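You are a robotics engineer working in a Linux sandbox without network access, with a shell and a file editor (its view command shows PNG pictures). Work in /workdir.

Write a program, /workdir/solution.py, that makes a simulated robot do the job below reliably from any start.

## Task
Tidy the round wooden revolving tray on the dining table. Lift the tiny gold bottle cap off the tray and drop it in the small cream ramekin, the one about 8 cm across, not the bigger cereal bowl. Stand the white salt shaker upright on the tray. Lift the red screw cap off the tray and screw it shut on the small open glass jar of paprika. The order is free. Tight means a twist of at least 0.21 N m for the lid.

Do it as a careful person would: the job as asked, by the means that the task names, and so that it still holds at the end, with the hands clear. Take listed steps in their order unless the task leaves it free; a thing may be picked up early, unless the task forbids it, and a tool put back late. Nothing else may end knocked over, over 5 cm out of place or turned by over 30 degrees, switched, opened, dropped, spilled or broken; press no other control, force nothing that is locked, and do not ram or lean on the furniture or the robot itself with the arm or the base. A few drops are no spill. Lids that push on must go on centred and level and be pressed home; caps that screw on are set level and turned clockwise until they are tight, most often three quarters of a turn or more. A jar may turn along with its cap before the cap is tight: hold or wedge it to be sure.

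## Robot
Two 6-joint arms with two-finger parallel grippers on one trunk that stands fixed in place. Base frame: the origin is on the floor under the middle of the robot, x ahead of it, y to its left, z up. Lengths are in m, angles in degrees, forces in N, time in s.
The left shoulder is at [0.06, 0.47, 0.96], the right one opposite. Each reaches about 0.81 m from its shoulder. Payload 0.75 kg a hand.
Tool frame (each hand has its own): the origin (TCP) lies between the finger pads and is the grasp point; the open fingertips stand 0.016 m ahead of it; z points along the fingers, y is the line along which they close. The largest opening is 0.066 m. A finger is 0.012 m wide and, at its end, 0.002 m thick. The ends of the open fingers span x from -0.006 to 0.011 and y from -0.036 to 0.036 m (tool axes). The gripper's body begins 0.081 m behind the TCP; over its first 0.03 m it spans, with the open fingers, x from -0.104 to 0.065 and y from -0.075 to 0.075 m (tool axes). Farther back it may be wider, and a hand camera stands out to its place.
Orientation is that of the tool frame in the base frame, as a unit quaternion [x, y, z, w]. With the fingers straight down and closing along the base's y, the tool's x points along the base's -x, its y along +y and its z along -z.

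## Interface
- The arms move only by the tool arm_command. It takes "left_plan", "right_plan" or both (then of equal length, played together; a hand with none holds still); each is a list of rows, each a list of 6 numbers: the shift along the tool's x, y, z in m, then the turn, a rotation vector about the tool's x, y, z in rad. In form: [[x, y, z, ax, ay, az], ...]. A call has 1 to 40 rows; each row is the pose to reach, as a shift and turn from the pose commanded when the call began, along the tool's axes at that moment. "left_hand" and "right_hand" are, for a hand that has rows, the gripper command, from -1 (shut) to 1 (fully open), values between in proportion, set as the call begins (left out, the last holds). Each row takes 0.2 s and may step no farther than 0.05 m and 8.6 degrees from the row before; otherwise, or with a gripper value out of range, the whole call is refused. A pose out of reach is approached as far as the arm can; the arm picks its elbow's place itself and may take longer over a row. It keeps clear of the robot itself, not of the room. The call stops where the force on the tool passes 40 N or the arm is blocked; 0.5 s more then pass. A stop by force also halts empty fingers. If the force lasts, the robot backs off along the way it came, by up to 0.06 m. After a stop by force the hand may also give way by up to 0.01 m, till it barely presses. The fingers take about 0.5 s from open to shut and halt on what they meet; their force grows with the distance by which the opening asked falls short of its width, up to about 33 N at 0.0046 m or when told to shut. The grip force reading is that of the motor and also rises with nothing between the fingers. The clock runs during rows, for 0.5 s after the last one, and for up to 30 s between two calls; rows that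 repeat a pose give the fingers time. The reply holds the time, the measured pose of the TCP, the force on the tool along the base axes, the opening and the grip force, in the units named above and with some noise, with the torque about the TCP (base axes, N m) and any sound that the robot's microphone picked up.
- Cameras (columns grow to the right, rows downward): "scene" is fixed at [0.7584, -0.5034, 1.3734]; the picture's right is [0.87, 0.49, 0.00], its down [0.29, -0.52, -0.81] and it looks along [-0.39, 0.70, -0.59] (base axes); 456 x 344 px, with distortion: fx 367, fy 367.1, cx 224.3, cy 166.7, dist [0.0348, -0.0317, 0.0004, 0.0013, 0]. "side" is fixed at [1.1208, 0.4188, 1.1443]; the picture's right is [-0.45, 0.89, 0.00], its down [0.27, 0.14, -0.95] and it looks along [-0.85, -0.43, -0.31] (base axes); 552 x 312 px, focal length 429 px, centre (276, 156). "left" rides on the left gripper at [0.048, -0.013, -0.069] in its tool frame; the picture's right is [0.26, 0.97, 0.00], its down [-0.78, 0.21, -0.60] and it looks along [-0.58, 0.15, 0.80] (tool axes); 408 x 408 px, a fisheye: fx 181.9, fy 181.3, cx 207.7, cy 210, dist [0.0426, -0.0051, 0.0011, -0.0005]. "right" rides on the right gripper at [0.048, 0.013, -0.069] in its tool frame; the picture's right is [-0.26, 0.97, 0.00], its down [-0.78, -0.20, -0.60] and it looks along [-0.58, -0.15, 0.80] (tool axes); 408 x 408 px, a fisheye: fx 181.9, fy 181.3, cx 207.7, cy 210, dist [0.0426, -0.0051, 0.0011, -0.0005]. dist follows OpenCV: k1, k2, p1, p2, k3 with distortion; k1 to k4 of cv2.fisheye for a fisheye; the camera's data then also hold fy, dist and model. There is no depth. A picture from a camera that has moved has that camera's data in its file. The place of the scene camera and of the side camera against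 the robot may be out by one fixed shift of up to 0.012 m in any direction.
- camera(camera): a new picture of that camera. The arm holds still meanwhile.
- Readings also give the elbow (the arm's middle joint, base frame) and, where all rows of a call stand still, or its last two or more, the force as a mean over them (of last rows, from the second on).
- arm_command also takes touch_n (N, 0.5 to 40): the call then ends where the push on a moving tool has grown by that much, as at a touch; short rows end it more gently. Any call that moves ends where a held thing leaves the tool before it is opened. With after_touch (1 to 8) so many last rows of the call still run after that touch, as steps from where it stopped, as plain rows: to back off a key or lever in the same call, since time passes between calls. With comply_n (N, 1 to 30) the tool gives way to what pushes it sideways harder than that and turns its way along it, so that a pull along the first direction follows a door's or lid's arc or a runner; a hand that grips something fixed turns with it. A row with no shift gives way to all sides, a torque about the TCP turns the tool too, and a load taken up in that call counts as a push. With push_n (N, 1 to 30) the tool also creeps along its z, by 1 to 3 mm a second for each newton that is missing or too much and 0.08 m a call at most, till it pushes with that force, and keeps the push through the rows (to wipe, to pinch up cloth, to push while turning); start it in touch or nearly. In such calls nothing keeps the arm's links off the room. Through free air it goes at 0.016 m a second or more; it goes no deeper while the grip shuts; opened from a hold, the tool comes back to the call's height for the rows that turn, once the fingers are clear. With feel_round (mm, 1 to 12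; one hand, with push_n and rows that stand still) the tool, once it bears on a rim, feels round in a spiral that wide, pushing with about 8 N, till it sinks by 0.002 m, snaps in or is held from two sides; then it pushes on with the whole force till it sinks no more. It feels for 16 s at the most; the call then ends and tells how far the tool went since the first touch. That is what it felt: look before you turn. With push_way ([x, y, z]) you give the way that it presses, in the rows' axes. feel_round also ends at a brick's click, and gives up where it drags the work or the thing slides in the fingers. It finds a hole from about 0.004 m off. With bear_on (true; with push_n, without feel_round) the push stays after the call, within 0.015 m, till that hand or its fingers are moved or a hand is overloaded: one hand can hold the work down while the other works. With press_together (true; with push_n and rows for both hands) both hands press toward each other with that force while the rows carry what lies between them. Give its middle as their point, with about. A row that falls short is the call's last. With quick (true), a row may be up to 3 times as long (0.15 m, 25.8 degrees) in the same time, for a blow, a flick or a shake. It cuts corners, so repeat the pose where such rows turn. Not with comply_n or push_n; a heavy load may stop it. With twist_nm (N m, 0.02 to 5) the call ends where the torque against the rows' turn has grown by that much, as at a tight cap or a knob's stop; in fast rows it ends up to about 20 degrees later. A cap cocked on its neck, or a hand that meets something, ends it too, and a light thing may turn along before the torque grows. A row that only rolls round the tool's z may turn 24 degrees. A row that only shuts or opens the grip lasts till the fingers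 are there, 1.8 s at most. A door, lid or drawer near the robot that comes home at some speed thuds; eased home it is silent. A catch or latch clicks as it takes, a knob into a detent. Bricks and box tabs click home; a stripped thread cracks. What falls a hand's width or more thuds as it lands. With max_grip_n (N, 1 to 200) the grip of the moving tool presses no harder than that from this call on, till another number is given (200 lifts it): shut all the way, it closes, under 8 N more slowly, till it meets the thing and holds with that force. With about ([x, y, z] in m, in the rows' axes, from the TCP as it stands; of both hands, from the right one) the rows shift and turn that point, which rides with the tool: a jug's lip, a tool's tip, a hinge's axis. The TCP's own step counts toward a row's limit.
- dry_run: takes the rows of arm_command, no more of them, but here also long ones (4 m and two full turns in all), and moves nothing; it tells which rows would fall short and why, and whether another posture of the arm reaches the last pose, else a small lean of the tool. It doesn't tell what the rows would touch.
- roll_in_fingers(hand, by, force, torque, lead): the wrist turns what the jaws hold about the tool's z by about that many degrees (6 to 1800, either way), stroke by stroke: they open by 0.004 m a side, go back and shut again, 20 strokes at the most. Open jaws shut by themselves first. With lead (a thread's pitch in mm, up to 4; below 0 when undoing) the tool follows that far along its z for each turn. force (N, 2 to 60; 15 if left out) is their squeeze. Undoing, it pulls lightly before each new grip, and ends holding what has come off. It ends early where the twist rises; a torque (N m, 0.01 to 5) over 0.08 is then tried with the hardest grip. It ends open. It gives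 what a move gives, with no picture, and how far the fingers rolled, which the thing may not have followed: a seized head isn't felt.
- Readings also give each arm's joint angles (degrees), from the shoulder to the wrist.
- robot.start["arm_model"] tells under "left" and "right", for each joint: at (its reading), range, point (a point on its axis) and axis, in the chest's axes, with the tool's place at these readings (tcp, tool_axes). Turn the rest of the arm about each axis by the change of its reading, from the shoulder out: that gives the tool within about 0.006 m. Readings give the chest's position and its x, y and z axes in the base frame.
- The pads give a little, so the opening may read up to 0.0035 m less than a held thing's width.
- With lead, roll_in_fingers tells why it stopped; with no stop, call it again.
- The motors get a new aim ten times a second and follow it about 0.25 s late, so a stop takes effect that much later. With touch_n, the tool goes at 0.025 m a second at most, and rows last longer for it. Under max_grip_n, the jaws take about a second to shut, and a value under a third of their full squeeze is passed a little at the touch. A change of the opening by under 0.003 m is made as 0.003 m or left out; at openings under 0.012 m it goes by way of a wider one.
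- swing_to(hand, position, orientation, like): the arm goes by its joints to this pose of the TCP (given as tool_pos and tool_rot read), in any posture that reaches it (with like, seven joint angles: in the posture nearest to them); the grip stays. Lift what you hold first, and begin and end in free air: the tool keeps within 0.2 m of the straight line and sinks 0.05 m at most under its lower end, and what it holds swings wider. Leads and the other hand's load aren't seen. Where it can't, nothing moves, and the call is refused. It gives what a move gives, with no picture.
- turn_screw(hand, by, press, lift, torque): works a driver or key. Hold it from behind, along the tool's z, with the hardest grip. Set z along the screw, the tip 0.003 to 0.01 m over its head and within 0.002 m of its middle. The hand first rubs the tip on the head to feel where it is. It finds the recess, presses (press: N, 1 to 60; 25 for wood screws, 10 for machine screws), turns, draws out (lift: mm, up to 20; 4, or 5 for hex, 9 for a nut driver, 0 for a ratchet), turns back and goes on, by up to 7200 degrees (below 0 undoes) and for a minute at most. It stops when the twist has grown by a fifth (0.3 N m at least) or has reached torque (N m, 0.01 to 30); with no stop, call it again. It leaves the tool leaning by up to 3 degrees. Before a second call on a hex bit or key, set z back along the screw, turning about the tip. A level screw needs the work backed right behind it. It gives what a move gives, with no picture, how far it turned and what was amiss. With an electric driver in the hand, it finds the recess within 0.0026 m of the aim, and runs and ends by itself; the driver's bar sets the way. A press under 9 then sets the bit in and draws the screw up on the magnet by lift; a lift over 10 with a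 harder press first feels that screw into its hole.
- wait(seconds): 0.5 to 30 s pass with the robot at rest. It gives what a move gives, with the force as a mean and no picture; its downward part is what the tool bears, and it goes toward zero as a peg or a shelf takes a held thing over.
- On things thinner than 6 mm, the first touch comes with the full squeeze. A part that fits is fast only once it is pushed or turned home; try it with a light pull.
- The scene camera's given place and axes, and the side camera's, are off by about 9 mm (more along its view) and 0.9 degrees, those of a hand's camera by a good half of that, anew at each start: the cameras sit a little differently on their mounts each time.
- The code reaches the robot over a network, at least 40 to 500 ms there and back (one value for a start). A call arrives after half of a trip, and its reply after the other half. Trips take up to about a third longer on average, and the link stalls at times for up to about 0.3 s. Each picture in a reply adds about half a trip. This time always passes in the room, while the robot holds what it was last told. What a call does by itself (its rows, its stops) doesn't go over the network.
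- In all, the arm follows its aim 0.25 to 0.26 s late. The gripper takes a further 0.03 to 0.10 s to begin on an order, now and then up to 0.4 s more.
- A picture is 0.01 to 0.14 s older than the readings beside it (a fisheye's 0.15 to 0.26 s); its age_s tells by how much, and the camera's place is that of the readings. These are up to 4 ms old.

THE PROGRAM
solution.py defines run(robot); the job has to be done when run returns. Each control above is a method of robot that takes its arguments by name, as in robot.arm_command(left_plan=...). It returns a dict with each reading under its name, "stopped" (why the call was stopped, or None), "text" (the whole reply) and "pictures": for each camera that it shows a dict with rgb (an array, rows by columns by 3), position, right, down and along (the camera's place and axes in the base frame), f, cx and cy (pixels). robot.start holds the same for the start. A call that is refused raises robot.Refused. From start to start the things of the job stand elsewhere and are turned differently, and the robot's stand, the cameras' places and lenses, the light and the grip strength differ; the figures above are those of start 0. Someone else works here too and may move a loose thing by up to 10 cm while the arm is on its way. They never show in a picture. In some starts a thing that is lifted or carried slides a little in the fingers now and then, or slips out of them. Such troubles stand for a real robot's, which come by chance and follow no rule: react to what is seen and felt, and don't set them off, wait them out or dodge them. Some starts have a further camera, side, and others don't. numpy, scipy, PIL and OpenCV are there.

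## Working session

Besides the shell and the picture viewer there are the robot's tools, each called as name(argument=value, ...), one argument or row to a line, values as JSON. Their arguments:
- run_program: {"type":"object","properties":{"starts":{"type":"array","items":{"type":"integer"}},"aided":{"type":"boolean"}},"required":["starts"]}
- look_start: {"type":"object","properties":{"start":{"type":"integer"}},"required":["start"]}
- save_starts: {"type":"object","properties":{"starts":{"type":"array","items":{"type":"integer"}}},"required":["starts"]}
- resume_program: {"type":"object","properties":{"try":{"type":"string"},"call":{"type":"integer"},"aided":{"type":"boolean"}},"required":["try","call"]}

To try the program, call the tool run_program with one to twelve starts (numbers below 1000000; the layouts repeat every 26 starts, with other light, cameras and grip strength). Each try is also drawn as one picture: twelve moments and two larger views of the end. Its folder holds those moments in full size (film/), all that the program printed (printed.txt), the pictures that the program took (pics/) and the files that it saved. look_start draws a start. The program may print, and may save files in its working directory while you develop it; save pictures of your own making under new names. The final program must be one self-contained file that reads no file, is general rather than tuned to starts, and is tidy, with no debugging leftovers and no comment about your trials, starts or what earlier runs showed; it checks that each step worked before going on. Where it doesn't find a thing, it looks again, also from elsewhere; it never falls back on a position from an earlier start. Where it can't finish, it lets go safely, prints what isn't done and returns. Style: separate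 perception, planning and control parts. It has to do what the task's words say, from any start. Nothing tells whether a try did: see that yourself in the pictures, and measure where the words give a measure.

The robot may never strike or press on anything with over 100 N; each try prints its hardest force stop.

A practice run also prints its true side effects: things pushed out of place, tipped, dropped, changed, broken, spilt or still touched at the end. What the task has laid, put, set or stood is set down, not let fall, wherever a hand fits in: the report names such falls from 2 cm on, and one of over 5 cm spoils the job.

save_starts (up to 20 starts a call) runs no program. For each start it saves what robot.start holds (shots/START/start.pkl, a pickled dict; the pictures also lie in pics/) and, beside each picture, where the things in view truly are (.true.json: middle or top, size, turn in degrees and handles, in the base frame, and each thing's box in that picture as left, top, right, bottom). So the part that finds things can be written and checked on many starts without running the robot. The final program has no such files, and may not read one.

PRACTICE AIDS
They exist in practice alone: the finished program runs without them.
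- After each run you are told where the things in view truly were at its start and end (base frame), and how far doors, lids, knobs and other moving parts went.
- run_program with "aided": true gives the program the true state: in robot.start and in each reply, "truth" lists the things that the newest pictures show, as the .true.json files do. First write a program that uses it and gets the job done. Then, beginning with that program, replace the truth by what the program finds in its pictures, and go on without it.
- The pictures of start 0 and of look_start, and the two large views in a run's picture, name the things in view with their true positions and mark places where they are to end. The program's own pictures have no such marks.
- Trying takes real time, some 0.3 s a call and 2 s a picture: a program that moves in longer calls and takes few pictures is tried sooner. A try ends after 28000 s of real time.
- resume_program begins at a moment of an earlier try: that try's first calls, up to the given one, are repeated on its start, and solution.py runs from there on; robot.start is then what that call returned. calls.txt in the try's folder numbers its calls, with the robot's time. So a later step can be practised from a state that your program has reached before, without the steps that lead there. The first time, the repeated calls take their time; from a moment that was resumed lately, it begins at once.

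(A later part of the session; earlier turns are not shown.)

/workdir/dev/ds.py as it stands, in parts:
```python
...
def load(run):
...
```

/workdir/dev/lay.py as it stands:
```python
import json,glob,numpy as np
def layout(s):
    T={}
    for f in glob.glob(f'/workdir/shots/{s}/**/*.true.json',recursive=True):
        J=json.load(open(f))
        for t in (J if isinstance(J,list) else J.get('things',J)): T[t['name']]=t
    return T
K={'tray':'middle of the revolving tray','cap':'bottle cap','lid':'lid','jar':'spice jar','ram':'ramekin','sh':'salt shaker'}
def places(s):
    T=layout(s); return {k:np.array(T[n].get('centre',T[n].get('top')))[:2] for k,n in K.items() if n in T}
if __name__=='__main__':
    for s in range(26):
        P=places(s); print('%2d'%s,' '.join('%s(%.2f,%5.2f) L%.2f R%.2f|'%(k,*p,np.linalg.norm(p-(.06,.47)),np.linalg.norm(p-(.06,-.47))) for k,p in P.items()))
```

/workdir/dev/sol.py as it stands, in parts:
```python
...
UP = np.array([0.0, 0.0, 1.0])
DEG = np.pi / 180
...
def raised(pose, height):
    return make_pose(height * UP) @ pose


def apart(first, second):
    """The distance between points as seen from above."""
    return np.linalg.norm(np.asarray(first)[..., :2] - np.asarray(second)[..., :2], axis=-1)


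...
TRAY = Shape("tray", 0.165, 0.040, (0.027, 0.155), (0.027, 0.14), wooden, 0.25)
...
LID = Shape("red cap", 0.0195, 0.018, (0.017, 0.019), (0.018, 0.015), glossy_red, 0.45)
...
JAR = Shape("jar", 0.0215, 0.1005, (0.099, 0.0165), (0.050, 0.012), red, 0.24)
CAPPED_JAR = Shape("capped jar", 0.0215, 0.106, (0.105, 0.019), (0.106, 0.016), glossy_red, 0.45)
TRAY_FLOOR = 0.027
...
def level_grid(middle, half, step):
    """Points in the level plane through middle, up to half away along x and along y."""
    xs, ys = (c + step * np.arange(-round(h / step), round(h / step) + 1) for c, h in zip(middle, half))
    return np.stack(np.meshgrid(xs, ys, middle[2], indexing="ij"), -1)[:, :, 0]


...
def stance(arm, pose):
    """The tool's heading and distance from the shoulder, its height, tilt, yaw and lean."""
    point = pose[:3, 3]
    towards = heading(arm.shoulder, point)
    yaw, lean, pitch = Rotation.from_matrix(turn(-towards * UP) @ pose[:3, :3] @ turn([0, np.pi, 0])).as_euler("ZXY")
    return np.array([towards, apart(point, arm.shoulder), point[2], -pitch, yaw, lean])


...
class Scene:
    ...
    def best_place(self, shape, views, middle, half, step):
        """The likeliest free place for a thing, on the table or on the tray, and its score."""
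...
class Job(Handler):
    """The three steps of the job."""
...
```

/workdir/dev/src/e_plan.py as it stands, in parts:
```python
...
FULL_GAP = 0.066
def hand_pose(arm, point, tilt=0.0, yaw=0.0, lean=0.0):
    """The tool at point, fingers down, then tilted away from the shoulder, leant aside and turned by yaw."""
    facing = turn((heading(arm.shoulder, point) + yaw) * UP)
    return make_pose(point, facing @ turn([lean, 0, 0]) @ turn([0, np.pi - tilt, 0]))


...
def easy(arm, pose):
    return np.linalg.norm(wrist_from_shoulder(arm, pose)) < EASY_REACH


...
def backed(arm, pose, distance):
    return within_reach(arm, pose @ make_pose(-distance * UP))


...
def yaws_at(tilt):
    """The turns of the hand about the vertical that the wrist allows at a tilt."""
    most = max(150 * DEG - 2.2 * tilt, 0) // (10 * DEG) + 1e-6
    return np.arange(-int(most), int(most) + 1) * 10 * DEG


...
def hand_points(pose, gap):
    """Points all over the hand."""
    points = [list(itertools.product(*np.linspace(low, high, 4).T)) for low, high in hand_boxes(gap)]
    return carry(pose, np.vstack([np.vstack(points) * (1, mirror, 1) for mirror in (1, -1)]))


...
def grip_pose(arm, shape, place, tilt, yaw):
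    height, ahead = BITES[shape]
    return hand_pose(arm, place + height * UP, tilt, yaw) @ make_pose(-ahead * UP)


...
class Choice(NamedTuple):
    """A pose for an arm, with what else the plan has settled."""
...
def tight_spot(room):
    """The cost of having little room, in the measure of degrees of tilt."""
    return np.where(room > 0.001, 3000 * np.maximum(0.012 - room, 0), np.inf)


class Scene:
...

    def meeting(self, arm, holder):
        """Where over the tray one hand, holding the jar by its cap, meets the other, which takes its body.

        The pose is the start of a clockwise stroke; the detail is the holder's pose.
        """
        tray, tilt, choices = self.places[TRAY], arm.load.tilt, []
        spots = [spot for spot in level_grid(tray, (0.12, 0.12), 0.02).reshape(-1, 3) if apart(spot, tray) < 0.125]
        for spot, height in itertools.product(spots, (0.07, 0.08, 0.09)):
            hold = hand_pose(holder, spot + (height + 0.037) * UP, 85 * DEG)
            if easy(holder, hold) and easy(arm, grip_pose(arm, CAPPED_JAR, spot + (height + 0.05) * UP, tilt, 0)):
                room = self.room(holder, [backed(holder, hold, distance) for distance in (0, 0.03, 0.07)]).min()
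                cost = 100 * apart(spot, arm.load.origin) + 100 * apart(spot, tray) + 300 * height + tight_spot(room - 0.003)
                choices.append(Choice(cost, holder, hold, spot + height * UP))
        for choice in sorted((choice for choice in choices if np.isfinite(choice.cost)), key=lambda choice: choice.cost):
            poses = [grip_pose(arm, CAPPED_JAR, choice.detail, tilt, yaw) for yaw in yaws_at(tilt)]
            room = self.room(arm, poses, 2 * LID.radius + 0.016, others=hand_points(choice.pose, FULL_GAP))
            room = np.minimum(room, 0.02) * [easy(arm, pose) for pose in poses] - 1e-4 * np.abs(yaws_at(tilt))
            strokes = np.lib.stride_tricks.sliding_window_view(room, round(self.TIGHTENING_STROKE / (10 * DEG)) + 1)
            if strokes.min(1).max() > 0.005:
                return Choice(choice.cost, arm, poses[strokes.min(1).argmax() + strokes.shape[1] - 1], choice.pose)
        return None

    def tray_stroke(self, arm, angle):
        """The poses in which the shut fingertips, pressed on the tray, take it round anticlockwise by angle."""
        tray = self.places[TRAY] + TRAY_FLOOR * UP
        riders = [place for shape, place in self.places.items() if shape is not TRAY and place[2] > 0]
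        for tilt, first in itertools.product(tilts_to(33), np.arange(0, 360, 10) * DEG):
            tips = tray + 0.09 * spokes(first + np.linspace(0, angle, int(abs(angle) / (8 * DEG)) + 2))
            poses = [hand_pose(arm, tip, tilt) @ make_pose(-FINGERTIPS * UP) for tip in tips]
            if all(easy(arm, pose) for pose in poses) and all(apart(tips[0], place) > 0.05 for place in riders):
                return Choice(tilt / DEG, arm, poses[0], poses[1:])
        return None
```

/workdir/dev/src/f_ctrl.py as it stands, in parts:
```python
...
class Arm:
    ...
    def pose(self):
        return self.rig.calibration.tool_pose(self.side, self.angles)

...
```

```bash
cd /workdir/dev; cat src/g_job.py; cat build.sh; cat plantest.py; cat rec.py
```

```text
# ======================================================================================
# The job
# ======================================================================================

class Handler:
    """Finding, taking and leaving things, each with its check."""

    def __init__(self, robot):
        self.rig, self.scene = Rig(robot), Scene()
        self.arms = list(self.rig.arms.values())
        self.tray_turn = 0.0

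    # ---- moving ----

    def other(self, arm):
        return next(other for other in self.arms if other is not arm)

    def travel(self, arm, goal):
        """Takes the hand to goal, over whatever stands in the way."""
        top, over = self.scene.route(arm, goal)
        if top[2, 3] > arm.pose[2, 3] + 0.003:
            arm.go(top)
        arm.follow(arc(arm, top, over, 0.025 if arm.load else 0.04))
        if over[2, 3] > goal[2, 3] + 0.003:
            arm.go(goal)
        if arm.load and not arm.holds(arm.load.shape):
            raise Trouble(f"the {arm.load.shape.name} slipped out of the fingers")

    def park(self, arm):
        home = survey_pose(arm, SURVEY[-1])
        if np.linalg.norm(between(arm.pose, home)[:3]) > 0.05:
            self.travel(arm, home)

    # ---- looking ----

    def survey_shots(self):
        """Moves both hands over the table; gives their pictures with the joint angles, as read."""
        shots = []
        for stop in SURVEY:
            self.rig.move({arm: arc(arm, arm.pose, survey_pose(arm, stop)) for arm in self.arms})
            shots += [(arm.side, arm.angles, self.rig.picture(arm.side)) for arm in self.arms]
        return shots

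    def placed(self, shots):
        for side, angles, view in shots:
            self.rig.arms[side].place_view(view, angles, self.rig.arms[side].gap)
        return [view for _, _, view in shots]

    def note(self, shape, views):
        """Notes where on the whole table many pictures show a thing; tells whether they do."""
        place, score = self.scene.best_place(shape, views, Scene.MIDDLE, Scene.HALF, 0.002)
        if score > 0.45 * shape.convincing:
            self.scene.places[shape] = place
        return score > 0.45 * shape.convincing

    def survey(self):
        """Calibrates the arms and cameras, and notes where everything stands."""
        for arm in self.arms:
            if arm.angles[2] < 30 * DEG:
                arm.swing(survey_pose(arm, SURVEY[0]))
        shots = self.survey_shots()
        if self.rig.calibration.fit(shots) < 300:
            raise Trouble("the hand cameras show too little to calibrate by")
        views = self.placed(shots)
        if not self.note(TRAY, views):
            raise Trouble("the tray is not to be seen")
        for shape in (LID, RAMEKIN, SHAKER, JAR, CAP):
            self.note(shape, views)

    def spot(self, shape, view, reach=0.125):
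        """Notes where one picture shows a thing, near where it was last seen; gives that place or None."""
        place, score = self.scene.best_place(shape, [view], self.scene.places[shape], (reach, reach), 0.001)
        if score < shape.convincing:
            return None
        self.scene.places[shape] = place
        return place

    def look_round(self, shape, arm):
        """Looks for a thing from several sides above where it was last seen; tells whether it is there."""
        for yaw in (0, 70, -70):
            self.travel(arm, within_reach(arm, hand_pose(arm, self.scene.places[shape] + 0.2 * UP, 0, yaw * DEG)))
            if self.spot(shape, arm.look(), 0.16) is not None:
                return True
        return False

    def search(self, shape, arm=None):
        """Finds a thing that is not where it was, first near by, then all over the table."""
        if arm and self.look_round(shape, arm):
            return
        for arm in self.arms:
            self.park(arm)
        if not self.note(shape, self.placed(self.survey_shots())):
            raise Trouble(f"the {shape.name} is not to be seen")

    def whereabouts(self, shape):
        if shape not in self.scene.places:
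            self.search(shape)
        return self.scene.places[shape]

    # ---- taking and leaving ----

    def approach(self, shape, plan):
        """Brings an open hand close to a thing, looking anew on the way; gives the choice that plan makes for it."""
        close, distance = max(0.03, shape.height - BITES[shape][0] + 0.03), 0.09
        for _ in range(10):
            expected = self.whereabouts(shape)
            choice = plan(expected)
            if self.turn_nearer(expected, choice):
                distance = 0.09
                continue
            if not choice:
                raise Trouble(f"no hand gets at the {shape.name}")
            self.park(self.other(choice.arm))
            self.travel(choice.arm, backed(choice.arm, choice.pose, distance))
            place = self.spot(shape, choice.arm.look())
            if place is None:
                self.search(shape, choice.arm)
            elif distance == close and np.linalg.norm(place - expected) < 0.006:
                return choice._replace(pose=make_pose(place - expected) @ choice.pose)
            distance = close if place is not None and apart(place, expected) < 0.02 else 0.09
        raise Trouble(f"the {shape.name} is not found twice in one place")

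    def take_hold(self, arm, shape, tilt):
        """Shuts the fingers on a thing that lies between them."""
        arm.grip(0)
        if not arm.holds(shape):
            raise Trouble(f"the fingers missed the {shape.name}")
        place, tool = self.scene.places.pop(shape), arm.pose
        arm.load = Load(shape, place, tilt, tool[2, 3] - place[2], inverse(tool) @ make_pose(place))

    def pick(self, shape, plan):
        """Grips a thing; for a flat one the fingertips first feel for what it lies on."""
        choice = self.approach(shape, plan)
        arm, pose, flat = choice.arm, choice.pose, shape.height < 0.02
        arm.settle(raised(pose, 0.012 * flat), 0.0015)
        if flat and not arm.lower_to_touch(pose, 0.014):
            raise Trouble(f"the fingertips met nothing beside the {shape.name}")
        tips = carry(arm.pose, [(x, 0, FINGERTIPS) for x in (-0.006, 0.006)])
        error = flat * (tips[:, 2].min() - self.scene.places[shape][2])
        self.take_hold(arm, shape, stance(arm, pose)[3])
        self.rig.calibration.height_errors[arm.side] += error
        arm.load = arm.load._replace(hang=arm.load.hang - error, foot=inverse(arm.pose) @ make_pose(arm.load.origin))
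        return choice

    def withdraw(self, arm):
        """Opens the hand and draws it back along its fingers."""
        arm.grip(FULL_GAP)
        arm.load = None
        arm.go(backed(arm, arm.pose, 0.06))

    def set_down(self, arm, place):
        """Stands the held thing at place by touch, and lets go of it."""
        load = arm.load
        choice = self.scene.grip(arm, load.shape, place, load.tilt)
        if not choice:
            raise Trouble(f"there is no room to set the {load.shape.name} down")
        pose = raised(choice.pose, place[2] + load.hang - choice.pose[2, 3])
        self.travel(arm, raised(pose, 0.03))
        arm.go(raised(pose, 0.018))
        if not (arm.lower_to_touch(pose, 0.008) or arm.lower_to_touch(pose, 0.02)):
            raise Trouble(f"the {load.shape.name} met nothing to stand on")
        self.scene.places[load.shape] = place
        self.withdraw(arm)

    def let_go(self):
        """Frees both hands safely: what one still holds goes back to where it came from."""
        for arm in sorted(self.arms, key=lambda arm: arm.load is not None):
            if arm.load and arm.holds(arm.load.shape):
                self.set_down(arm, arm.load.origin)
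            elif arm.load or arm.gap < FULL_GAP - 0.005:
                if arm.load:
                    self.scene.places[arm.load.shape] = arm.pose[:3, 3] * (1, 1, 0)
                self.withdraw(arm)

    # ---- the revolving tray ----

    def turn_tray(self, angle):
        """Takes the tray round anticlockwise with a light press of the shut fingertips."""
        choice = cheapest(self.scene.tray_stroke(arm, angle) for arm in self.arms)
        if not choice:
            raise Trouble("no hand can turn the tray")
        arm, tray = choice.arm, self.scene.places[TRAY]
        self.park(self.other(arm))
        self.travel(arm, raised(choice.pose, 0.04))
        arm.grip(0.004)
        arm.go(raised(choice.pose, 0.012))
        if not arm.lower_to_touch(choice.pose, 0.014):
            raise Trouble("the fingertips did not meet the tray")
        poses = [raised(pose, arm.pose[2, 3] - choice.pose[2, 3]) for pose in choice.detail]
        arm.work([arm.pose], press=4)
        arm.work(poses, press=4)
        arm.go(raised(arm.pose, 0.04))
        arm.grip(FULL_GAP)
        self.tray_turn += angle
        for shape, place in self.scene.places.items():
            if place[2] > 0:
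                self.scene.places[shape] = carry(swivel(tray, angle * UP), place)

    def turn_nearer(self, place, choice):
        """Turns the tray if a thing on it is hard to get at and can be brought nearer; tells whether it did."""
        tray = self.scene.places[TRAY]
        if place[2] == 0 or apart(place, tray) < 0.02 or (choice and choice.cost < 36):
            return False
        shoulder = min((arm.shoulder for arm in self.arms), key=lambda shoulder: apart(shoulder, tray))
        angle = wrap(heading(tray, shoulder) - heading(tray, place))
        if abs(angle) < 25 * DEG:
            return False
        self.turn_tray(np.clip(angle, -90 * DEG, 90 * DEG))
        return True

    def turn_tray_back(self):
        while abs(wrap(self.tray_turn)) > 5 * DEG:
            self.turn_tray(np.clip(-wrap(self.tray_turn), -90 * DEG, 90 * DEG))


class Job(Handler):
    """The three steps of the job."""

    # Where to aim, relative to the jar's mouth as seen, each time the red cap has landed on the rim.
    PECKS = np.vstack([np.zeros((2, 3)), 0.0013 * spokes(np.array([0, 180, 60, 240, 120, 300]) * DEG),
                       0.0024 * spokes(np.array([30, 210, 90, 270, 150, 330]) * DEG)])
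    TIGHT = 0.33    # N m, read at the wrist

    def __init__(self, robot):
        super().__init__(robot)
        self.jar_home = None

    # ---- the red cap ----

    def close_jar(self):
        if CAPPED_JAR not in self.scene.places:
            self.seat_lid()
        arm = self.screw_down()
        self.tighten(arm)
        self.set_down(arm, self.jar_home)
        if not self.confirm(CAPPED_JAR, arm, self.jar_home, 0.03):
            raise Trouble("the jar does not stand in its place")

    def seat_lid(self):
        """Fetches the red cap and sets it level over the jar's neck."""
        jar = self.whereabouts(JAR)
        arm = self.pick(LID, lambda place: cheapest(
            self.scene.transfer(arm, LID, place, [jar + JAR.height * UP], 39) for arm in self.arms)).arm
        for offset in self.PECKS:
            jar, seat = self.aim_at_mouth(arm)
            seat = make_pose(offset) @ seat
            self.travel(arm, raised(seat, 0.016))
            for height in (0.011, 0.007, 0.004):
                arm.go(raised(seat, height))
                if apart(arm.pose[:3, 3], seat[:3, 3]) < 0.0003 and height < 0.01:
                    break
            arm.lower_to_touch(seat, 0.017)
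            if arm.pose[2, 3] < seat[2, 3] - 0.0065:
                del self.scene.places[JAR]
                self.scene.places[CAPPED_JAR] = jar
                self.withdraw(arm)
                return
            arm.go(raised(seat, 0.02))
        raise Trouble("the red cap does not go over the jar's neck")

    def aim_at_mouth(self, arm):
        """Measures the jar and the held red cap in one picture; gives the jar's place and the pose with rim on rim."""
        for _ in range(6):
            expected = self.scene.places[JAR]
            seat = self.scene.grip(arm, LID, expected + JAR.height * UP, arm.load.tilt)
            overlook = seat and self.scene.overlook(arm, expected, seat.pose)
            if not overlook:
                raise Trouble("the hand with the red cap does not get at the jar")
            self.travel(arm, overlook.pose)
            arm.settle(overlook.pose, 0.002, tries=1)
            view = arm.look()
            if self.spot(JAR, view) is None:
                self.search(JAR, arm)
                continue
            jar = jar_axis(view, self.scene.places[JAR])
            if jar is None or apart(jar, view.eye) > 0.004:
                continue
            lid = held_lid(view, arm.pose @ arm.load.foot)
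            if lid is None:
                raise Trouble("the red cap has shifted in the fingers")
            self.scene.places[JAR] = jar
            foot = carry(inverse(arm.pose), lid[:3, 3])
            return jar, make_pose(jar + JAR.height * UP - carry(seat.pose, foot)) @ seat.pose
        raise Trouble("the jar's mouth is not seen clearly")

    def screw_down(self):
        """Turns the red cap down its thread, pressing the jar on the table; gives the arm, which still holds it."""
        choice = self.approach(CAPPED_JAR, lambda place: cheapest(
            self.scene.screw_stroke(arm, place) for arm in self.arms))
        arm, pose, sweep = choice.arm, choice.pose, choice.detail
        jar = self.scene.places[CAPPED_JAR]
        if self.jar_home is None:
            self.jar_home = jar
        for stroke in range(int(np.ceil(400 * DEG / sweep))):
            if stroke:
                arm.grip(2 * LID.radius + 0.016)
                arm.follow(swept(pose, jar, sweep)[::-1] + [pose])
            arm.settle(pose, 0.001)
            arm.grip(0)
            if not arm.holds(CAPPED_JAR):
                raise Trouble("the fingers missed the red cap on the jar")
            arm.work([arm.pose], press=10)
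            arm.work(swept(arm.pose, jar, sweep), press=10)
            arm.work([arm.pose])
        self.take_hold(arm, CAPPED_JAR, stance(arm, pose)[3])
        return arm

    def tighten(self, arm):
        """Brings the jar to the other hand, which holds it against the turn, and tightens the red cap."""
        holder = self.other(arm)
        meeting = self.scene.meeting(arm, holder)
        if not meeting:
            raise Trouble("the hands cannot meet at the jar")
        start, hold = meeting.pose, meeting.detail
        self.travel(holder, backed(holder, hold, 0.09))
        self.travel(arm, start)
        arm.settle(start, 0.002)
        axis = carry(arm.pose, BITES[CAPPED_JAR][1] * UP)
        hold = make_pose(arm.pose[:3, 3] - start[:3, 3]) @ hold
        holder.settle(backed(holder, hold, 0.05), 0.003, tries=2)
        holder.go(hold)
        holder.settle(hold, 0.002, tries=2)
        holder.grip(0)
        if not holder.holds(JAR):
            raise Trouble("the jar did not come along with its cap")
        for stroke in range(9):
            if stroke:
                arm.grip(2 * LID.radius + 0.016)
                arm.follow(line(arm.pose, start, 0.02))
                arm.grip(0)
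            for pose in swept(arm.pose, axis, Scene.TIGHTENING_STROKE):
                arm.work([pose])
                if arm.twist > self.TIGHT:
                    arm.work([arm.pose])
                    self.withdraw(holder)
                    self.park(holder)
                    return
        raise Trouble("the red cap does not get tight")

    def confirm(self, shape, arm, place, within):
        """Whether a thing that the hand has just left is seen standing at place."""
        seen = self.spot(shape, arm.look()) is not None or self.look_round(shape, arm)
        return seen and apart(self.scene.places[shape], place) < within

    # ---- the bottle cap ----

    def drop_cap(self):
        self.whereabouts(RAMEKIN)
        drops = {arm: self.scene.drop(arm) for arm in self.arms}
        arm = self.pick(CAP, lambda place: cheapest(
            self.scene.grip(arm, CAP, place, tilt) for arm in self.arms if drops[arm] for tilt in tilts_to(42))).arm
        for _ in range(5):
            expected, choice = self.scene.places[RAMEKIN], self.scene.drop(arm)
            if not choice:
                raise Trouble("the hand with the bottle cap does not get at the ramekin")
            self.travel(arm, backed(arm, raised(choice.pose, 0.03), 0.03))
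            place = self.spot(RAMEKIN, arm.look())
            if place is None:
                self.search(RAMEKIN, arm)
            elif apart(place, expected) < 0.012:
                break
        else:
            raise Trouble("the ramekin is not found twice in one place")
        pose = make_pose(place - expected) @ choice.pose
        arm.go(raised(pose, 0.012))
        arm.go(pose)
        arm.grip(2 * CAP.radius + 0.01)
        arm.load = None
        arm.go(raised(pose, 0.03))
        self.withdraw(arm)
        if gold_share(arm.look(), place) < 0.01:
            self.scene.places[CAP] = place
            raise Trouble("the bottle cap is not in the ramekin")
        self.turn_tray_back()

    # ---- the salt shaker ----

    def stand_shaker(self):
        middle = self.scene.places[TRAY] + TRAY_FLOOR * UP
        choice = self.pick(SHAKER, lambda place: cheapest(self.scene.transfer(
            arm, SHAKER, place, [middle + offset * spokes(heading(middle, arm.shoulder)) for offset in (0, 0.025, 0.045)],
            72) for arm in self.arms))
        self.set_down(choice.arm, choice.detail)
        if not self.confirm(SHAKER, choice.arm, middle, 0.07):
            raise Trouble("the salt shaker does not stand on the tray")


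def run(robot):
    job = Job(robot)
    steps = ((job.close_jar, "the red cap is not screwed shut on the jar"),
             (job.drop_cap, "the bottle cap is not in the ramekin"),
             (job.stand_shaker, "the salt shaker does not stand on the tray"))
    job.survey()
    for step, undone in steps:
        for _ in range(3):
            try:
                step()
                break
            except Trouble as trouble:
                print("Trouble:", trouble)
                job.let_go()
        else:
            print(f"Not done: {undone}.")
    for arm in job.arms:
        job.park(arm)
#!/bin/bash
cd /workdir/dev; cat src/*.py > sol.py; python3 -c "import sol"
import sys,time; sys.path.insert(0,'/workdir/dev')
from ds import *
from lay import places
class Fake: pass
def job_for(s):
    r=Fake(); r.start=pickle.load(open(f'/workdir/shots/{s}/start.pkl','rb')); j=Job(r); P=places(s)
    for k,sh,z in (('tray',TRAY,0),('cap',CAP,TRAY_FLOOR),('lid',LID,TRAY_FLOOR),('jar',JAR,0),('ram',RAMEKIN,0),('sh',SHAKER,0)): j.scene.places[sh]=np.r_[P[k],z]
    for a in j.arms: a.eye=np.array([0.048,-0.013 if a.side=='left' else 0.013,-0.069])
    return j
def d(c):
    if not c: return 'NONE'
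    s=stance(c.arm,c.pose); return '%s t%2.0f y%4.0f c%2.0f'%(c.arm.side[0],s[3]/DEG,s[4]/DEG,c.cost)
if __name__=='__main__':
  for s in range(26):
    t=time.time(); j=job_for(s); S=j.scene; jar=S.places[JAR]; o=[]
    c=cheapest(S.transfer(a,LID,S.places[LID],[jar+JAR.height*UP],39) for a in j.arms); o.append('lid '+d(c)); del S.places[LID]
    a=c.arm; seat=S.grip(a,LID,jar+JAR.height*UP,stance(a,c.pose)[3]); o.append('seat '+d(seat)); ov=S.overlook(a,jar,seat.pose); o.append('ov %s'%(ov and round(ov.cost/DEG)))
    del S.places[JAR]; S.places[CAPPED_JAR]=jar
    c=cheapest(S.screw_stroke(a,jar) for a in j.arms); o.append('scr '+d(c)+' sw%.0f'%(c.detail/DEG)); a=c.arm
    del S.places[CAPPED_JAR]; a.load=Load(CAPPED_JAR,jar,c.cost*DEG,0.105,None); m=S.meeting(a,j.other(a)); o.append('meet '+d(m)+(' z%.0f r%.0f'%(m.pose[2,3]*1000-105,1000*apart(m.pose[:3,3],S.places[TRAY])) if m else '')); S.places[CAPPED_JAR]=jar; a.load=None
    dr={a:S.drop(a) for a in j.arms}; c=cheapest(S.grip(a,CAP,S.places[CAP],t) for a in j.arms if dr[a] for t in tilts_to(42)); o.append('cap '+d(c)); x=dr[c.arm] if c else cheapest(dr.values()); o.append('drop '+d(x)+' z%.0f'%(1000*carry(x.pose,0.013*UP)[2])); del S.places[CAP]
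    mid=S.places[TRAY]+TRAY_FLOOR*UP
    c=cheapest(S.transfer(a,SHAKER,S.places[SHAKER],[mid+off*spokes(heading(mid,a.shoulder)) for off in (0,.025,.045)],72) for a in j.arms); o.append('sh '+d(c)+' o%.0f'%(1000*apart(c.detail,mid)))
    print('%2d'%s,'|'.join(o),'%.0fs'%(time.time()-t))
import pickle
class Rec:
    """dev only: logs every call and reply"""
    def __init__(s,robot): s.r=robot; s.start=robot.start; s.Refused=robot.Refused; s.log=[('start',{},robot.start)]; s.truth={}; s.seen(robot.start); s.verbose=False
    def seen(s,r):
        for t in r.get('truth') or []: s.truth[t['name']]=t
    def __getattr__(s,n):
        f=getattr(s.r,n)
        def g(**kw):
            r=f(**kw); s.log.append((n,kw,r)); s.seen(r)
            if r.get('stopped') or any('reach' in k for k in r): print('   [call %d] %s %s'%(len(s.log)-1,r.get('stopped'),[(k,v) for k,v in r.items() if 'reach' in k]))
            return r
        return g
    def save(s,**kw): pickle.dump(dict(log=s.log,**kw),open('log.pkl','wb'))
```

```bash
cd /workdir/dev; cat lay.py | head -30; python3 - <<'E'
import sys; sys.path.insert(0,'.')
from lay import places
import numpy as np
for s in range(26):
    P=places(s); print(s,' '.join('%s(%.2f,%.2f)'%(k,v[0],v[1]) for k,v in P.items()))
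E
cat ds.py; cat /workdir/solution.py
```

```text
import json,glob,numpy as np
def layout(s):
    T={}
    for f in glob.glob(f'/workdir/shots/{s}/**/*.true.json',recursive=True):
        J=json.load(open(f))
        for t in (J if isinstance(J,list) else J.get('things',J)): T[t['name']]=t
    return T
K={'tray':'middle of the revolving tray','cap':'bottle cap','lid':'lid','jar':'spice jar','ram':'ramekin','sh':'salt shaker'}
def places(s):
    T=layout(s); return {k:np.array(T[n].get('centre',T[n].get('top')))[:2] for k,n in K.items() if n in T}
if __name__=='__main__':
    for s in range(26):
        P=places(s); print('%2d'%s,' '.join('%s(%.2f,%5.2f) L%.2f R%.2f|'%(k,*p,np.linalg.norm(p-(.06,.47)),np.linalg.norm(p-(.06,-.47))) for k,p in P.items()))
0 tray(0.58,0.05) cap(0.66,0.12) lid(0.50,0.07) jar(0.38,0.09) ram(0.33,0.31) sh(0.64,-0.13)
1 tray(0.45,-0.19) cap(0.48,-0.23) lid(0.40,-0.12) jar(0.32,0.06) ram(0.59,0.07) sh(0.42,-0.41)
2 tray(0.50,0.13) cap(0.51,0.20) lid(0.42,0.15) jar(0.23,0.33) ram(0.39,0.36) sh(0.60,-0.11)
3 tray(0.45,-0.23) cap(0.36,-0.27) lid(0.40,-0.16) jar(0.34,-0.05) ram(0.54,0.03) sh(0.39,-0.44)
4 tray(0.55,0.09) cap(0.59,0.19) lid(0.47,0.10) jar(0.32,0.14) ram(0.39,0.33) sh(0.63,-0.17)
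5 tray(0.59,0.05) cap(0.55,-0.02) lid(0.50,0.06) jar(0.34,0.21) ram(0.44,0.23) sh(0.63,-0.15)
6 tray(0.45,-0.24) cap(0.41,-0.27) lid(0.40,-0.17) jar(0.50,-0.02) ram(0.43,0.07) sh(0.44,-0.48)
7 tray(0.50,0.14) cap(0.57,0.15) lid(0.42,0.15) jar(0.27,0.20) ram(0.29,0.40) sh(0.64,-0.11)
8 tray(0.54,0.10) cap(0.61,0.17) lid(0.46,0.11) jar(0.26,0.17) ram(0.44,0.33) sh(0.64,-0.13)
9 tray(0.51,0.12) cap(0.52,0.12) lid(0.43,0.14) jar(0.34,0.25) ram(0.37,0.38) sh(0.57,-0.12)
10 tray(0.44,0.20) cap(0.41,0.11) lid(0.35,0.21) jar(0.28,0.32) ram(0.34,0.39) sh(0.54,-0.07)
11 tray(0.52,0.19) cap(0.48,0.11) lid(0.44,0.20) jar(0.28,0.33) ram(0.41,0.41) sh(0.58,-0.08)
12 tray(0.51,0.13) cap(0.56,0.04) lid(0.42,0.14) jar(0.25,0.23) ram(0.30,0.35) sh(0.56,-0.06)
13 tray(0.45,-0.20) cap(0.48,-0.13) lid(0.40,-0.13) jar(0.41,0.07) ram(0.54,0.04) sh(0.42,-0.45)
14 tray(0.59,0.04) cap(0.57,0.09) lid(0.51,0.06) jar(0.33,0.11) ram(0.35,0.31) sh(0.63,-0.20)
15 tray(0.46,0.17) cap(0.51,0.12) lid(0.38,0.19) jar(0.25,0.23) ram(0.31,0.32) sh(0.58,0.01)
16 tray(0.45,-0.21) cap(0.51,-0.14) lid(0.40,-0.14) jar(0.31,-0.01) ram(0.40,0.04) sh(0.33,-0.45)
17 tray(0.59,0.05) cap(0.61,-0.07) lid(0.50,0.06) jar(0.29,0.19) ram(0.34,0.36) sh(0.63,-0.14)
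18 tray(0.58,0.06) cap(0.58,0.08) lid(0.49,0.07) jar(0.33,0.22) ram(0.44,0.30) sh(0.58,-0.16)
19 tray(0.45,-0.16) cap(0.53,-0.17) lid(0.40,-0.09) jar(0.43,0.04) ram(0.57,0.07) sh(0.43,-0.36)
20 tray(0.49,0.15) cap(0.56,0.15) lid(0.40,0.16) jar(0.23,0.32) ram(0.33,0.42) sh(0.55,-0.12)
21 tray(0.47,0.24) cap(0.50,0.22) lid(0.38,0.25) jar(0.26,0.30) ram(0.35,0.45) sh(0.53,-0.03)
22 tray(0.48,0.15) cap(0.54,0.08) lid(0.40,0.17) jar(0.34,0.35) ram(0.23,0.33) sh(0.57,-0.14)
23 tray(0.48,0.16) cap(0.49,0.28) lid(0.39,0.17) jar(0.22,0.33) ram(0.32,0.39) sh(0.57,-0.07)
24 tray(0.47,0.17) cap(0.52,0.07) lid(0.39,0.18) jar(0.27,0.18) ram(0.34,0.43) sh(0.59,-0.08)
25 tray(0.50,0.13) cap(0.51,0.14) lid(0.42,0.15) jar(0.29,0.16) ram(0.30,0.35) sh(0.61,-0.16)
import pickle,glob,sys,numpy as np,cv2
sys.path.insert(0,'/workdir/dev')
from sol import *
np.set_printoptions(precision=2,suppress=True,linewidth=200)
def mk(d):
    v=View.__new__(View); v.__dict__.update(d); return v
def prep(v,gap=0.066):
    v.clear=np.ones(v.rgb.shape[:2],np.uint8); v.hide_hand(v.tool,gap)
def load(run):
    D=pickle.load(open(f'/workdir/runs/{run}/log.pkl','rb')); st=D['log'][0][2]
    chest=np.array(st['chest position']); cal=Calibration({s:Chain(st['arm_model'][s],chest) for s in SIDES}); cal.values=D['values']
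    sv=[]
    for s,q,d in D['shots']:
        v=mk(dict(d)); v.pose=cal.camera_pose(s,q,v.pose); v.side=s; v.tool=cal.tool_pose(s,q); prep(v); sv.append(v)
    cu=[]
    for n,s,p,d,t in D.get('views',[]):
        v=mk(d); v.side=s; v.tool=p; v.name=n; v.truth=t; prep(v); cu.append(v)
    return dict(cal=cal,survey=sv,close=cu,truth=D.get('truth0'),start=st,D=D)
RUNS=sorted(r.split('/')[-1] for r in glob.glob('/workdir/runs/018_*') if '.' not in r.split('/')[-1])
def logged_views(run,cal=None):
    """every hand picture of a run, with corrected pose, tool pose, gap and truth"""
    D=pickle.load(open(f'/workdir/runs/{run}/log.pkl','rb')); st=dict(D['log'][0][2]); chest=np.array(st['chest position'])
    cal=Calibration({s:Chain(st['arm_model'][s],chest) for s in SIDES}); cal.values=D['values']; out=[]; T={}
    for i,(n,kw,r) in enumerate(D['log']):
        st.update(r)
        for t in r.get('truth') or []: T[t['name']]=t
        if n=='camera' and kw['camera'] in SIDES:
            s=kw['camera']; ch=cal.chains[s]; q=ch.blend(make_pose(st[s+'_tool_pos'],Rotation.from_quat(st[s+'_tool_rot']).as_matrix()),np.array(st[s+'_joint angles'])[ch.index]*DEG)
            v=View(r['pictures'][s]); v.pose=cal.camera_pose(s,q,v.pose); v.tool=cal.tool_pose(s,q); v.gap=st[s+'_finger_gap']; v.hide_hand(v.tool,v.gap); v.call=i; v.side=s; v.truth=dict(T); out.append(v)
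    return out
import sys,time,copy; sys.path.insert(0,'/workdir/dev')
from exp import *
def run(robot):
    robot=Rec(robot); rig=Rig(robot); shots=[]; views=[]
    try:
        shots=survey(rig); T=robot.truth; T0=copy.deepcopy(T); cur=None
        for name,hs in (('spice jar',((0.19,0),(0.14,0.045))),('ramekin',((0.13,0),)),('lid',((0.13,0),(0.075,0))),('bottle cap',((0.13,0),(0.07,0))),('salt shaker',((0.19,0),(0.125,0)))):
            c=np.array(T[name]['centre']); a=min(rig.arms.values(),key=lambda a:np.linalg.norm((a.shoulder-c)[:2]))
            if cur is not None and cur is not a: cur.follow(arc(cur,cur.pose,survey_pose(cur,SURVEY[-1])))
            cur=a; c=np.array(T[name]['centre']); u=np.r_[unit((c-a.shoulder)[:2]),0]
            pose=lambda h,o: hand_pose(a,np.r_[c[:2],h]+o*u,tilt_for(a,np.r_[c[:2],h]+o*u))
            a.follow(arc(a,a.pose,pose(0.19,0)))
            for h,o in hs:
                if h!=0.19: a.go(pose(h,o))
                v=a.look(); views.append((name,a.side,a.pose,v,copy.deepcopy(T)))
            a.go(pose(0.19,0))
        print('friction',[(a.friction.state.T/DEG) for a in rig.arms.values()])
    finally:
        robot.save(shots=[(s,q,v.__dict__) for s,q,v in shots],values=rig.calibration.values,truth0=T0,views=[(n,s,p,v.__dict__,t) for n,s,p,v,t in views])
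```

```bash
cd /workdir/dev; python3 - <<'E'
import re
p='src/e_plan.py'; s=open(p).read()
a=s.index('    def meeting(self'); b=s.index('    def tray_stroke')
s=s[:a]+'''    def meeting(self, arm, holder):
        """Where one hand, holding the jar by its cap, meets the other, which takes its body.

        The pose is the start of a clockwise stroke; the detail is the holder's pose.
        """
        tray, origin, tilt, choices = self.places[TRAY], arm.load.origin, arm.load.tilt, []
        spots = level_grid((tray + origin) / 2, (0.18, 0.18), 0.02).reshape(-1, 3)
        detours = apart(spots, origin) + apart(spots, tray) - apart(origin, tray)
        for (spot, detour), height in itertools.product(zip(spots, detours), (0.07, 0.085, 0.1)):
            hold = hand_pose(holder, spot + (height + 0.037) * UP, 85 * DEG)
            hang = grip_pose(arm, CAPPED_JAR, spot + height * UP, tilt, 0)
            if detour < 0.1 and easy(holder, hold) and easy(arm, raised(hang, 0.02)):
                room = min(self.room(holder, [backed(holder, hold, distance) for distance in (0, 0.03, 0.07)]).min(),
                           self.room(arm, [hang], arm.gap, load=arm.load)[0])
                cost = 100 * detour + 30 * apart(spot, tray) + 300 * height + tight_spot(room - 0.006)
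                choices += [Choice(cost, holder, hold, spot + height * UP)] if np.isfinite(cost) else []
        for choice in sorted(choices, key=lambda choice: choice.cost):
            poses = [grip_pose(arm, CAPPED_JAR, choice.detail, tilt, yaw) for yaw in yaws_at(tilt)]
            room = self.room(arm, poses, 2 * LID.radius + 0.016, others=hand_points(choice.pose, FULL_GAP))
            room = np.minimum(room, 0.02) * [easy(arm, pose) for pose in poses] - 1e-4 * np.abs(yaws_at(tilt))
            strokes = np.lib.stride_tricks.sliding_window_view(room, round(self.TIGHTENING_STROKE / (10 * DEG)) + 1)
            if strokes.min(1).max() > 0.005:
                return Choice(choice.cost, arm, poses[strokes.min(1).argmax() + strokes.shape[1] - 1], choice.pose)
        return None

'''+s[b:]
open(p,'w').write(s)
E
./build.sh; python3 plantest.py
```

```text
 0 lid l t 6 y  -0 c 7|seat l t 6 y  -0 c 7|ov 0|scr l t 0 y 150 c 0 sw300|meet l t 0 y 130 c26 z70 r160|cap l t39 y  20 c48|drop l t 0 y  -0 c33 z44|sh r t45 y  40 c69 o25 1s
 1 lid r t 6 y   0 c 7|seat r t 6 y  -0 c 7|ov 61|scr l t 0 y 150 c 0 sw300|meet l t 0 y -30 c32 z85 r232|cap r t 0 y  -0 c 0|drop r t66 y   0 c118 z68|sh r t 0 y  -0 c 0 o0 1s
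 2 lid l t 0 y  -0 c 1|seat l t 0 y  -0 c 1|ov 0|scr l t 0 y 150 c 0 sw300|meet l t 0 y 120 c26 z85 r27|cap l t 0 y  -0 c 0|drop l t 0 y  -0 c33 z44|sh r t39 y  -0 c51 o45 2s
 3 lid r t 0 y  -0 c 1|seat r t 0 y  -0 c 1|ov 0|scr r t 0 y 150 c 0 sw300|meet r t 0 y 100 c25 z70 r120|cap r t 0 y  -0 c 0|drop r t36 y  -0 c75 z52|sh r t 0 y  -0 c 0 o0 1s
 4 lid l t 0 y  -0 c 1|seat l t 0 y  -0 c 1|ov 0|scr l t 0 y 150 c 0 sw300|meet l t 0 y -40 c27 z70 r177|cap l t24 y  70 c37|drop l t 0 y  -0 c33 z44|sh r t39 y  -0 c51 o45 1s
 5 lid l t 9 y   0 c10|seat l t 9 y  -0 c10|ov 0|scr l t 0 y 150 c 0 sw300|meet l t 0 y 130 c27 z70 r208|cap l t33 y  -0 c33|drop l t 0 y  -0 c33 z44|sh r t36 y  40 c50 o45 1s
 6 lid r t18 y  10 c20|seat r t18 y  -0 c19|ov 90|scr r t21 y  30 c21 sw60|meet r t21 y 100 c27 z69 r129|cap r t 0 y  -0 c 0|drop r t24 y  -0 c63 z52|sh r t 0 y  -0 c 0 o0 2s
 7 lid l t 0 y  -0 c 1|seat l t 0 y  -0 c 1|ov 0|scr l t 0 y 150 c 0 sw300|meet l t 0 y 120 c26 z85 r21|cap l t 9 y   0 c 9|drop l t 0 y  -0 c33 z44|sh r t39 y  -0 c51 o45 1s
 8 lid l t 0 y  -0 c 1|seat l t 0 y  -0 c 1|ov 0|scr l t 0 y 150 c 0 sw300|meet l t 0 y 140 c27 z70 r162|cap l t18 y  40 c20|drop l t 0 y  -0 c33 z44|sh r t39 y  -0 c51 o45 1s
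 9 lid l t 0 y  -0 c 1|seat l t 0 y  -0 c 1|ov 0|scr l t 0 y 150 c 0 sw300|meet l t 0 y 120 c27 z85 r36|cap l t 3 y  -0 c 3|drop l t 0 y  -0 c33 z44|sh r t39 y  -0 c51 o45 1s
10 lid l t 0 y  -0 c 1|seat l t 0 y  -0 c 1|ov 0|scr l t 0 y 150 c 0 sw300|meet l t 0 y -50 c27 z85 r16|cap l t 0 y  -0 c 0|drop l t 0 y -20 c34 z44|sh l t48 y  -0 c48 o0 1s
11 lid l t 0 y  -0 c 1|seat l t 0 y  -0 c 1|ov 0|scr l t 0 y 150 c 0 sw300|meet l t 0 y 120 c28 z85 r43|cap l t 0 y  -0 c 0|drop l t 0 y  -0 c33 z44|sh r t66 y  -0 c78 o45 1s
12 lid l t 0 y  -0 c 1|seat l t 0 y  -0 c 1|ov 0|scr l t 0 y 150 c 0 sw300|meet l t 0 y 120 c26 z85 r32|cap l t24 y  -0 c24|drop l t 0 y  -0 c33 z44|sh l t51 y -10 c52 o0 1s
13 lid r t21 y  10 c23|seat r t21 y   0 c22|ov 90|scr l t 0 y 150 c 0 sw300|meet l t 0 y -40 c35 z85 r262|cap r t 0 y  -0 c 0|drop r t36 y  -0 c75 z52|sh r t 0 y  -0 c 0 o0 1s
14 lid l t 9 y  10 c11|seat l t 9 y  -0 c10|ov 0|scr l t 0 y 150 c 0 sw300|meet l t 0 y 130 c26 z70 r173|cap l t18 y  -0 c18|drop l t 0 y  -0 c33 z44|sh r t36 y  -0 c48 o45 1s
15 lid l t 0 y  -0 c 1|seat l t 0 y  -0 c 1|ov 0|scr l t 0 y 150 c 0 sw300|meet l t 0 y 120 c26 z85 r10|cap l t 0 y  -0 c 0|drop l t 0 y  -0 c33 z44|sh l t39 y  -0 c39 o0 1s
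16 lid r t 0 y  -0 c 1|seat r t 0 y  -0 c 1|ov 6|scr l t 0 y 150 c 0 sw300|meet l t 0 y -30 c37 z85 r247|cap r t 0 y  -0 c 0|drop r t12 y  10 c50 z44|sh r t 0 y  -0 c 0 o0 1s
17 lid l t 9 y   0 c10|seat l t 9 y  -0 c10|ov 0|scr l t 0 y 150 c 0 sw300|meet l t 0 y 130 c27 z70 r177|cap NONE|drop l t 0 y  -0 c33 z44|sh r t45 y  50 c54 o25 1s
18 lid l t 6 y  -0 c 7|seat l t 6 y  -0 c 7|ov 0|scr l t 0 y 150 c 0 sw300|meet l t 0 y 130 c28 z70 r210|cap l t24 y  -0 c24|drop l t 0 y  -0 c33 z44|sh r t36 y  -0 c48 o45 1s
19 lid r t18 y  -0 c19|seat r t18 y   0 c19|ov 90|scr l t 0 y 150 c 0 sw300|meet l t 0 y 140 c38 z85 r211|cap r t 0 y  -0 c 0|drop r t60 y  10 c134 z68|sh r t 0 y  40 c 2 o0 1s
20 lid l t 0 y  -0 c 1|seat l t 0 y  -0 c 1|ov 0|scr l t 0 y 150 c 0 sw300|meet l t 0 y 120 c26 z85 r13|cap l t 6 y   0 c 6|drop l t 0 y  -0 c33 z44|sh r t42 y  -0 c54 o45 2s
21 lid l t 0 y  -0 c 1|seat l t 0 y  -0 c 1|ov 0|scr l t 0 y 150 c 0 sw300|meet l t 0 y 130 c29 z85 r86|cap l t 0 y  -0 c 0|drop l t 0 y  -0 c33 z44|sh l t33 y  -0 c33 o0 1s
22 lid l t 0 y  -0 c 1|seat l t 0 y  -0 c 1|ov 0|scr l t 0 y 150 c 0 sw300|meet l t 0 y 120 c26 z85 r23|cap l t12 y  -0 c12|drop l t 0 y  20 c34 z44|sh r t42 y  -0 c54 o45 1s
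23 lid l t 0 y  -0 c 1|seat l t 0 y  -0 c 1|ov 0|scr l t 0 y 150 c 0 sw300|meet l t 0 y 120 c26 z85 r10|cap l t 0 y 110 c 8|drop l t 0 y  -0 c33 z44|sh r t42 y  -0 c54 o45 2s
24 lid l t 0 y  -0 c 1|seat l t 0 y  -0 c 1|ov 0|scr l t 0 y 150 c 0 sw300|meet l t 0 y 120 c26 z85 r7|cap l t 9 y  -0 c 9|drop l t 0 y  -0 c33 z44|sh r t45 y   0 c57 o45 1s
25 lid l t 0 y  -0 c 1|seat l t 0 y  -0 c 1|ov 0|scr l t 0 y 150 c 0 sw300|meet l t 0 y 120 c27 z85 r31|cap l t 0 y  -0 c 0|drop l t 0 y  -0 c33 z44|sh r t39 y  -0 c51 o45 1s
```

```bash
cd /workdir/dev; cat > trace.py <<'E'
"""dev only: wraps the program with a call log and a trace"""
import sys,pickle,functools,traceback,copy,time
sys.path.insert(0,'/workdir/dev')
import numpy as np
np.set_printoptions(precision=1,suppress=True,linewidth=220)
K={'tray':'middle of the revolving tray','bottle cap':'bottle cap','red cap':'lid','jar':'spice jar','capped jar':'spice jar','ramekin':'ramekin','salt shaker':'salt shaker'}
class Rec:
    def __init__(s,robot,out):
        s.r=robot; s.start=robot.start; s.Refused=robot.Refused; s.log=[('start',{},robot.start)]; s.truth={}; s.seen(robot.start); s.out=out; s.t=0; s.job=None; s.extra=[]
    def seen(s,r):
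        for t in r.get('truth') or []: s.truth[t['name']]=t
    def __getattr__(s,n):
        f=getattr(s.r,n)
        def g(**kw):
            try: r=f(**kw)
            except Exception as e:
                s.out('  ! %s refused: %s'%(n,e)); raise
            s.log.append((n,kw,r)); s.seen(r); s.t=r.get('time',s.t)
            s.extra.append((len(s.log)-1,dict(s.job.rig.calibration.height_errors) if s.job else {}))
            o=[]
            for side in ('left','right'):
                if side+'_plan' in kw or kw.get('hand')==side:
                    try:
                        a=s.job.rig.arms[side]; s.job.rig.readings.update(r); P=a.pose; st=s.S.stance(a,P)
                        o.append('%s p%s t%.0f y%.0f l%.0f F%s T%.2f g%.1f'%(side[0],P[:3,3]*1000,*(st[3:]/s.S.DEG),np.round(r[side+'_force']).astype(int),a.twist,a.gap*1000))
                    except Exception as e: o.append(repr(e))
            opts={k:v for k,v in kw.items() if not k.endswith('_plan')}
            rows=max([len(v) for k,v in kw.items() if k.endswith('_plan')],default=0)
            notes=[(k,v) for k,v in r.items() if 'reach' in k or 'sound' in k or 'heard' in k]
            s.out('  [%d %.1fs] %s%s %s %s %s %s'%(len(s.log)-1,s.t,n[:3],rows or '',{k:(round(v,2) if isinstance(v,float) else v) for k,v in opts.items() if not isinstance(v,list)} or '',' | '.join(o),('STOP '+r['stopped'][:90]) if r.get('stopped') else '',notes or ''))
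            return r
        return g
def show(S,v):
    if isinstance(v,S.Shape): return v.name
    if isinstance(v,S.Arm): return v.side
    if isinstance(v,S.Choice): return 'Choice(%.0f %s t%.0f y%.0f)'%(v.cost,v.arm.side,*(S.stance(v.arm,v.pose)[3:5]/S.DEG))
    if isinstance(v,np.ndarray) and v.shape==(4,4): return 'P'+str(v[:3,3]*1000)
    if isinstance(v,np.ndarray) and v.shape==(3,): return str(v*1000)
    if isinstance(v,(float,np.floating)): return '%.3f'%v
    if isinstance(v,tuple) and not hasattr(v,'_fields'): return '('+' '.join(show(S,x) for x in v)+')'
    if isinstance(v,(bool,np.bool_,int,str,type(None))): return str(v)
    return '.'
def traced(S,robot,main=None):
    f=open('trace.txt','w'); depth=[0]
    def out(t): f.write(' '*depth[0]+t+'\n'); f.flush()
    rec=Rec(robot,out); rec.S=S
    def wrap(owner,name,quiet=False):
        g=getattr(owner,name)
        @functools.wraps(g)
        def h(*a,**k):
            t='%s(%s)'%(name,' '.join(x for x in (show(S,x) for x in a) if x!='.'))
            if not quiet: out('> '+t); depth[0]+=1
            try: r=g(*a,**k)
            except S.Trouble as e:
                if not quiet: depth[0]-=1
                if not getattr(e,'told',0): e.told=1; out('TROUBLE in %s: %s'%(t,e)); print('[%d] T: %s'%(len(rec.log)-1,e))
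                raise
            if not quiet: depth[0]-=1
            if quiet or r is not None:
                extra=''
                if name=='best_place':
                    tr=rec.truth.get(K.get(a[1].name)); t='best_place(%s)'%a[1].name
                    if tr and r[0] is not None: extra=' err %s'%((r[0][:2]-np.array(tr.get('centre',tr.get('top')))[:2])*1000)
                out('= %s -> %s%s'%(t if quiet else name,show(S,r),extra))
            return r
        setattr(owner,name,h)
    for c in (S.Handler,S.Job):
        for n,g in list(vars(c).items()):
            if callable(g) and not isinstance(g,staticmethod) and not n.startswith('_') and n not in ('other','placed','whereabouts','spot','note','turn_nearer'): wrap(c,n)
    wrap(S.Scene,'best_place',True); wrap(S.Calibration,'fit',True)
    for n in getattr(S,'TRACE',('jar_axis','held_lid','gold_share','mouth_gap','lid_tilt')):
        if hasattr(S,n): wrap(S,n,True)
    init=S.Job.__init__
    def init2(self,r): rec.job=self; init(self,r)
    S.Job.__init__=init2
    try: (main or S.run)(rec)
    except Exception: out(traceback.format_exc()); print(traceback.format_exc()[-700:])
    finally:
        print('calls',len(rec.log),'pics',sum(n=='camera' for n,_,_ in rec.log),'time %.0f'%rec.t)
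        j=rec.job
        pickle.dump(dict(log=rec.log,extra=rec.extra,values=j.rig.calibration.values,places={k.name:v for k,v in j.scene.places.items()}),open('log.pkl','wb'))
E
mv trace.py tracer.py
cat > /workdir/dev/devsol.py <<'E'
import sys; sys.path.insert(0,'/workdir/dev')
import sol, tracer
def run(robot):
    tracer.traced(sol,robot)
E
cp devsol.py /workdir/solution.py; python3 -c "import tracer"; df -h /workdir | tail -1
```

```text
/dev/vda        252G  2.1G   80G   3% /
```

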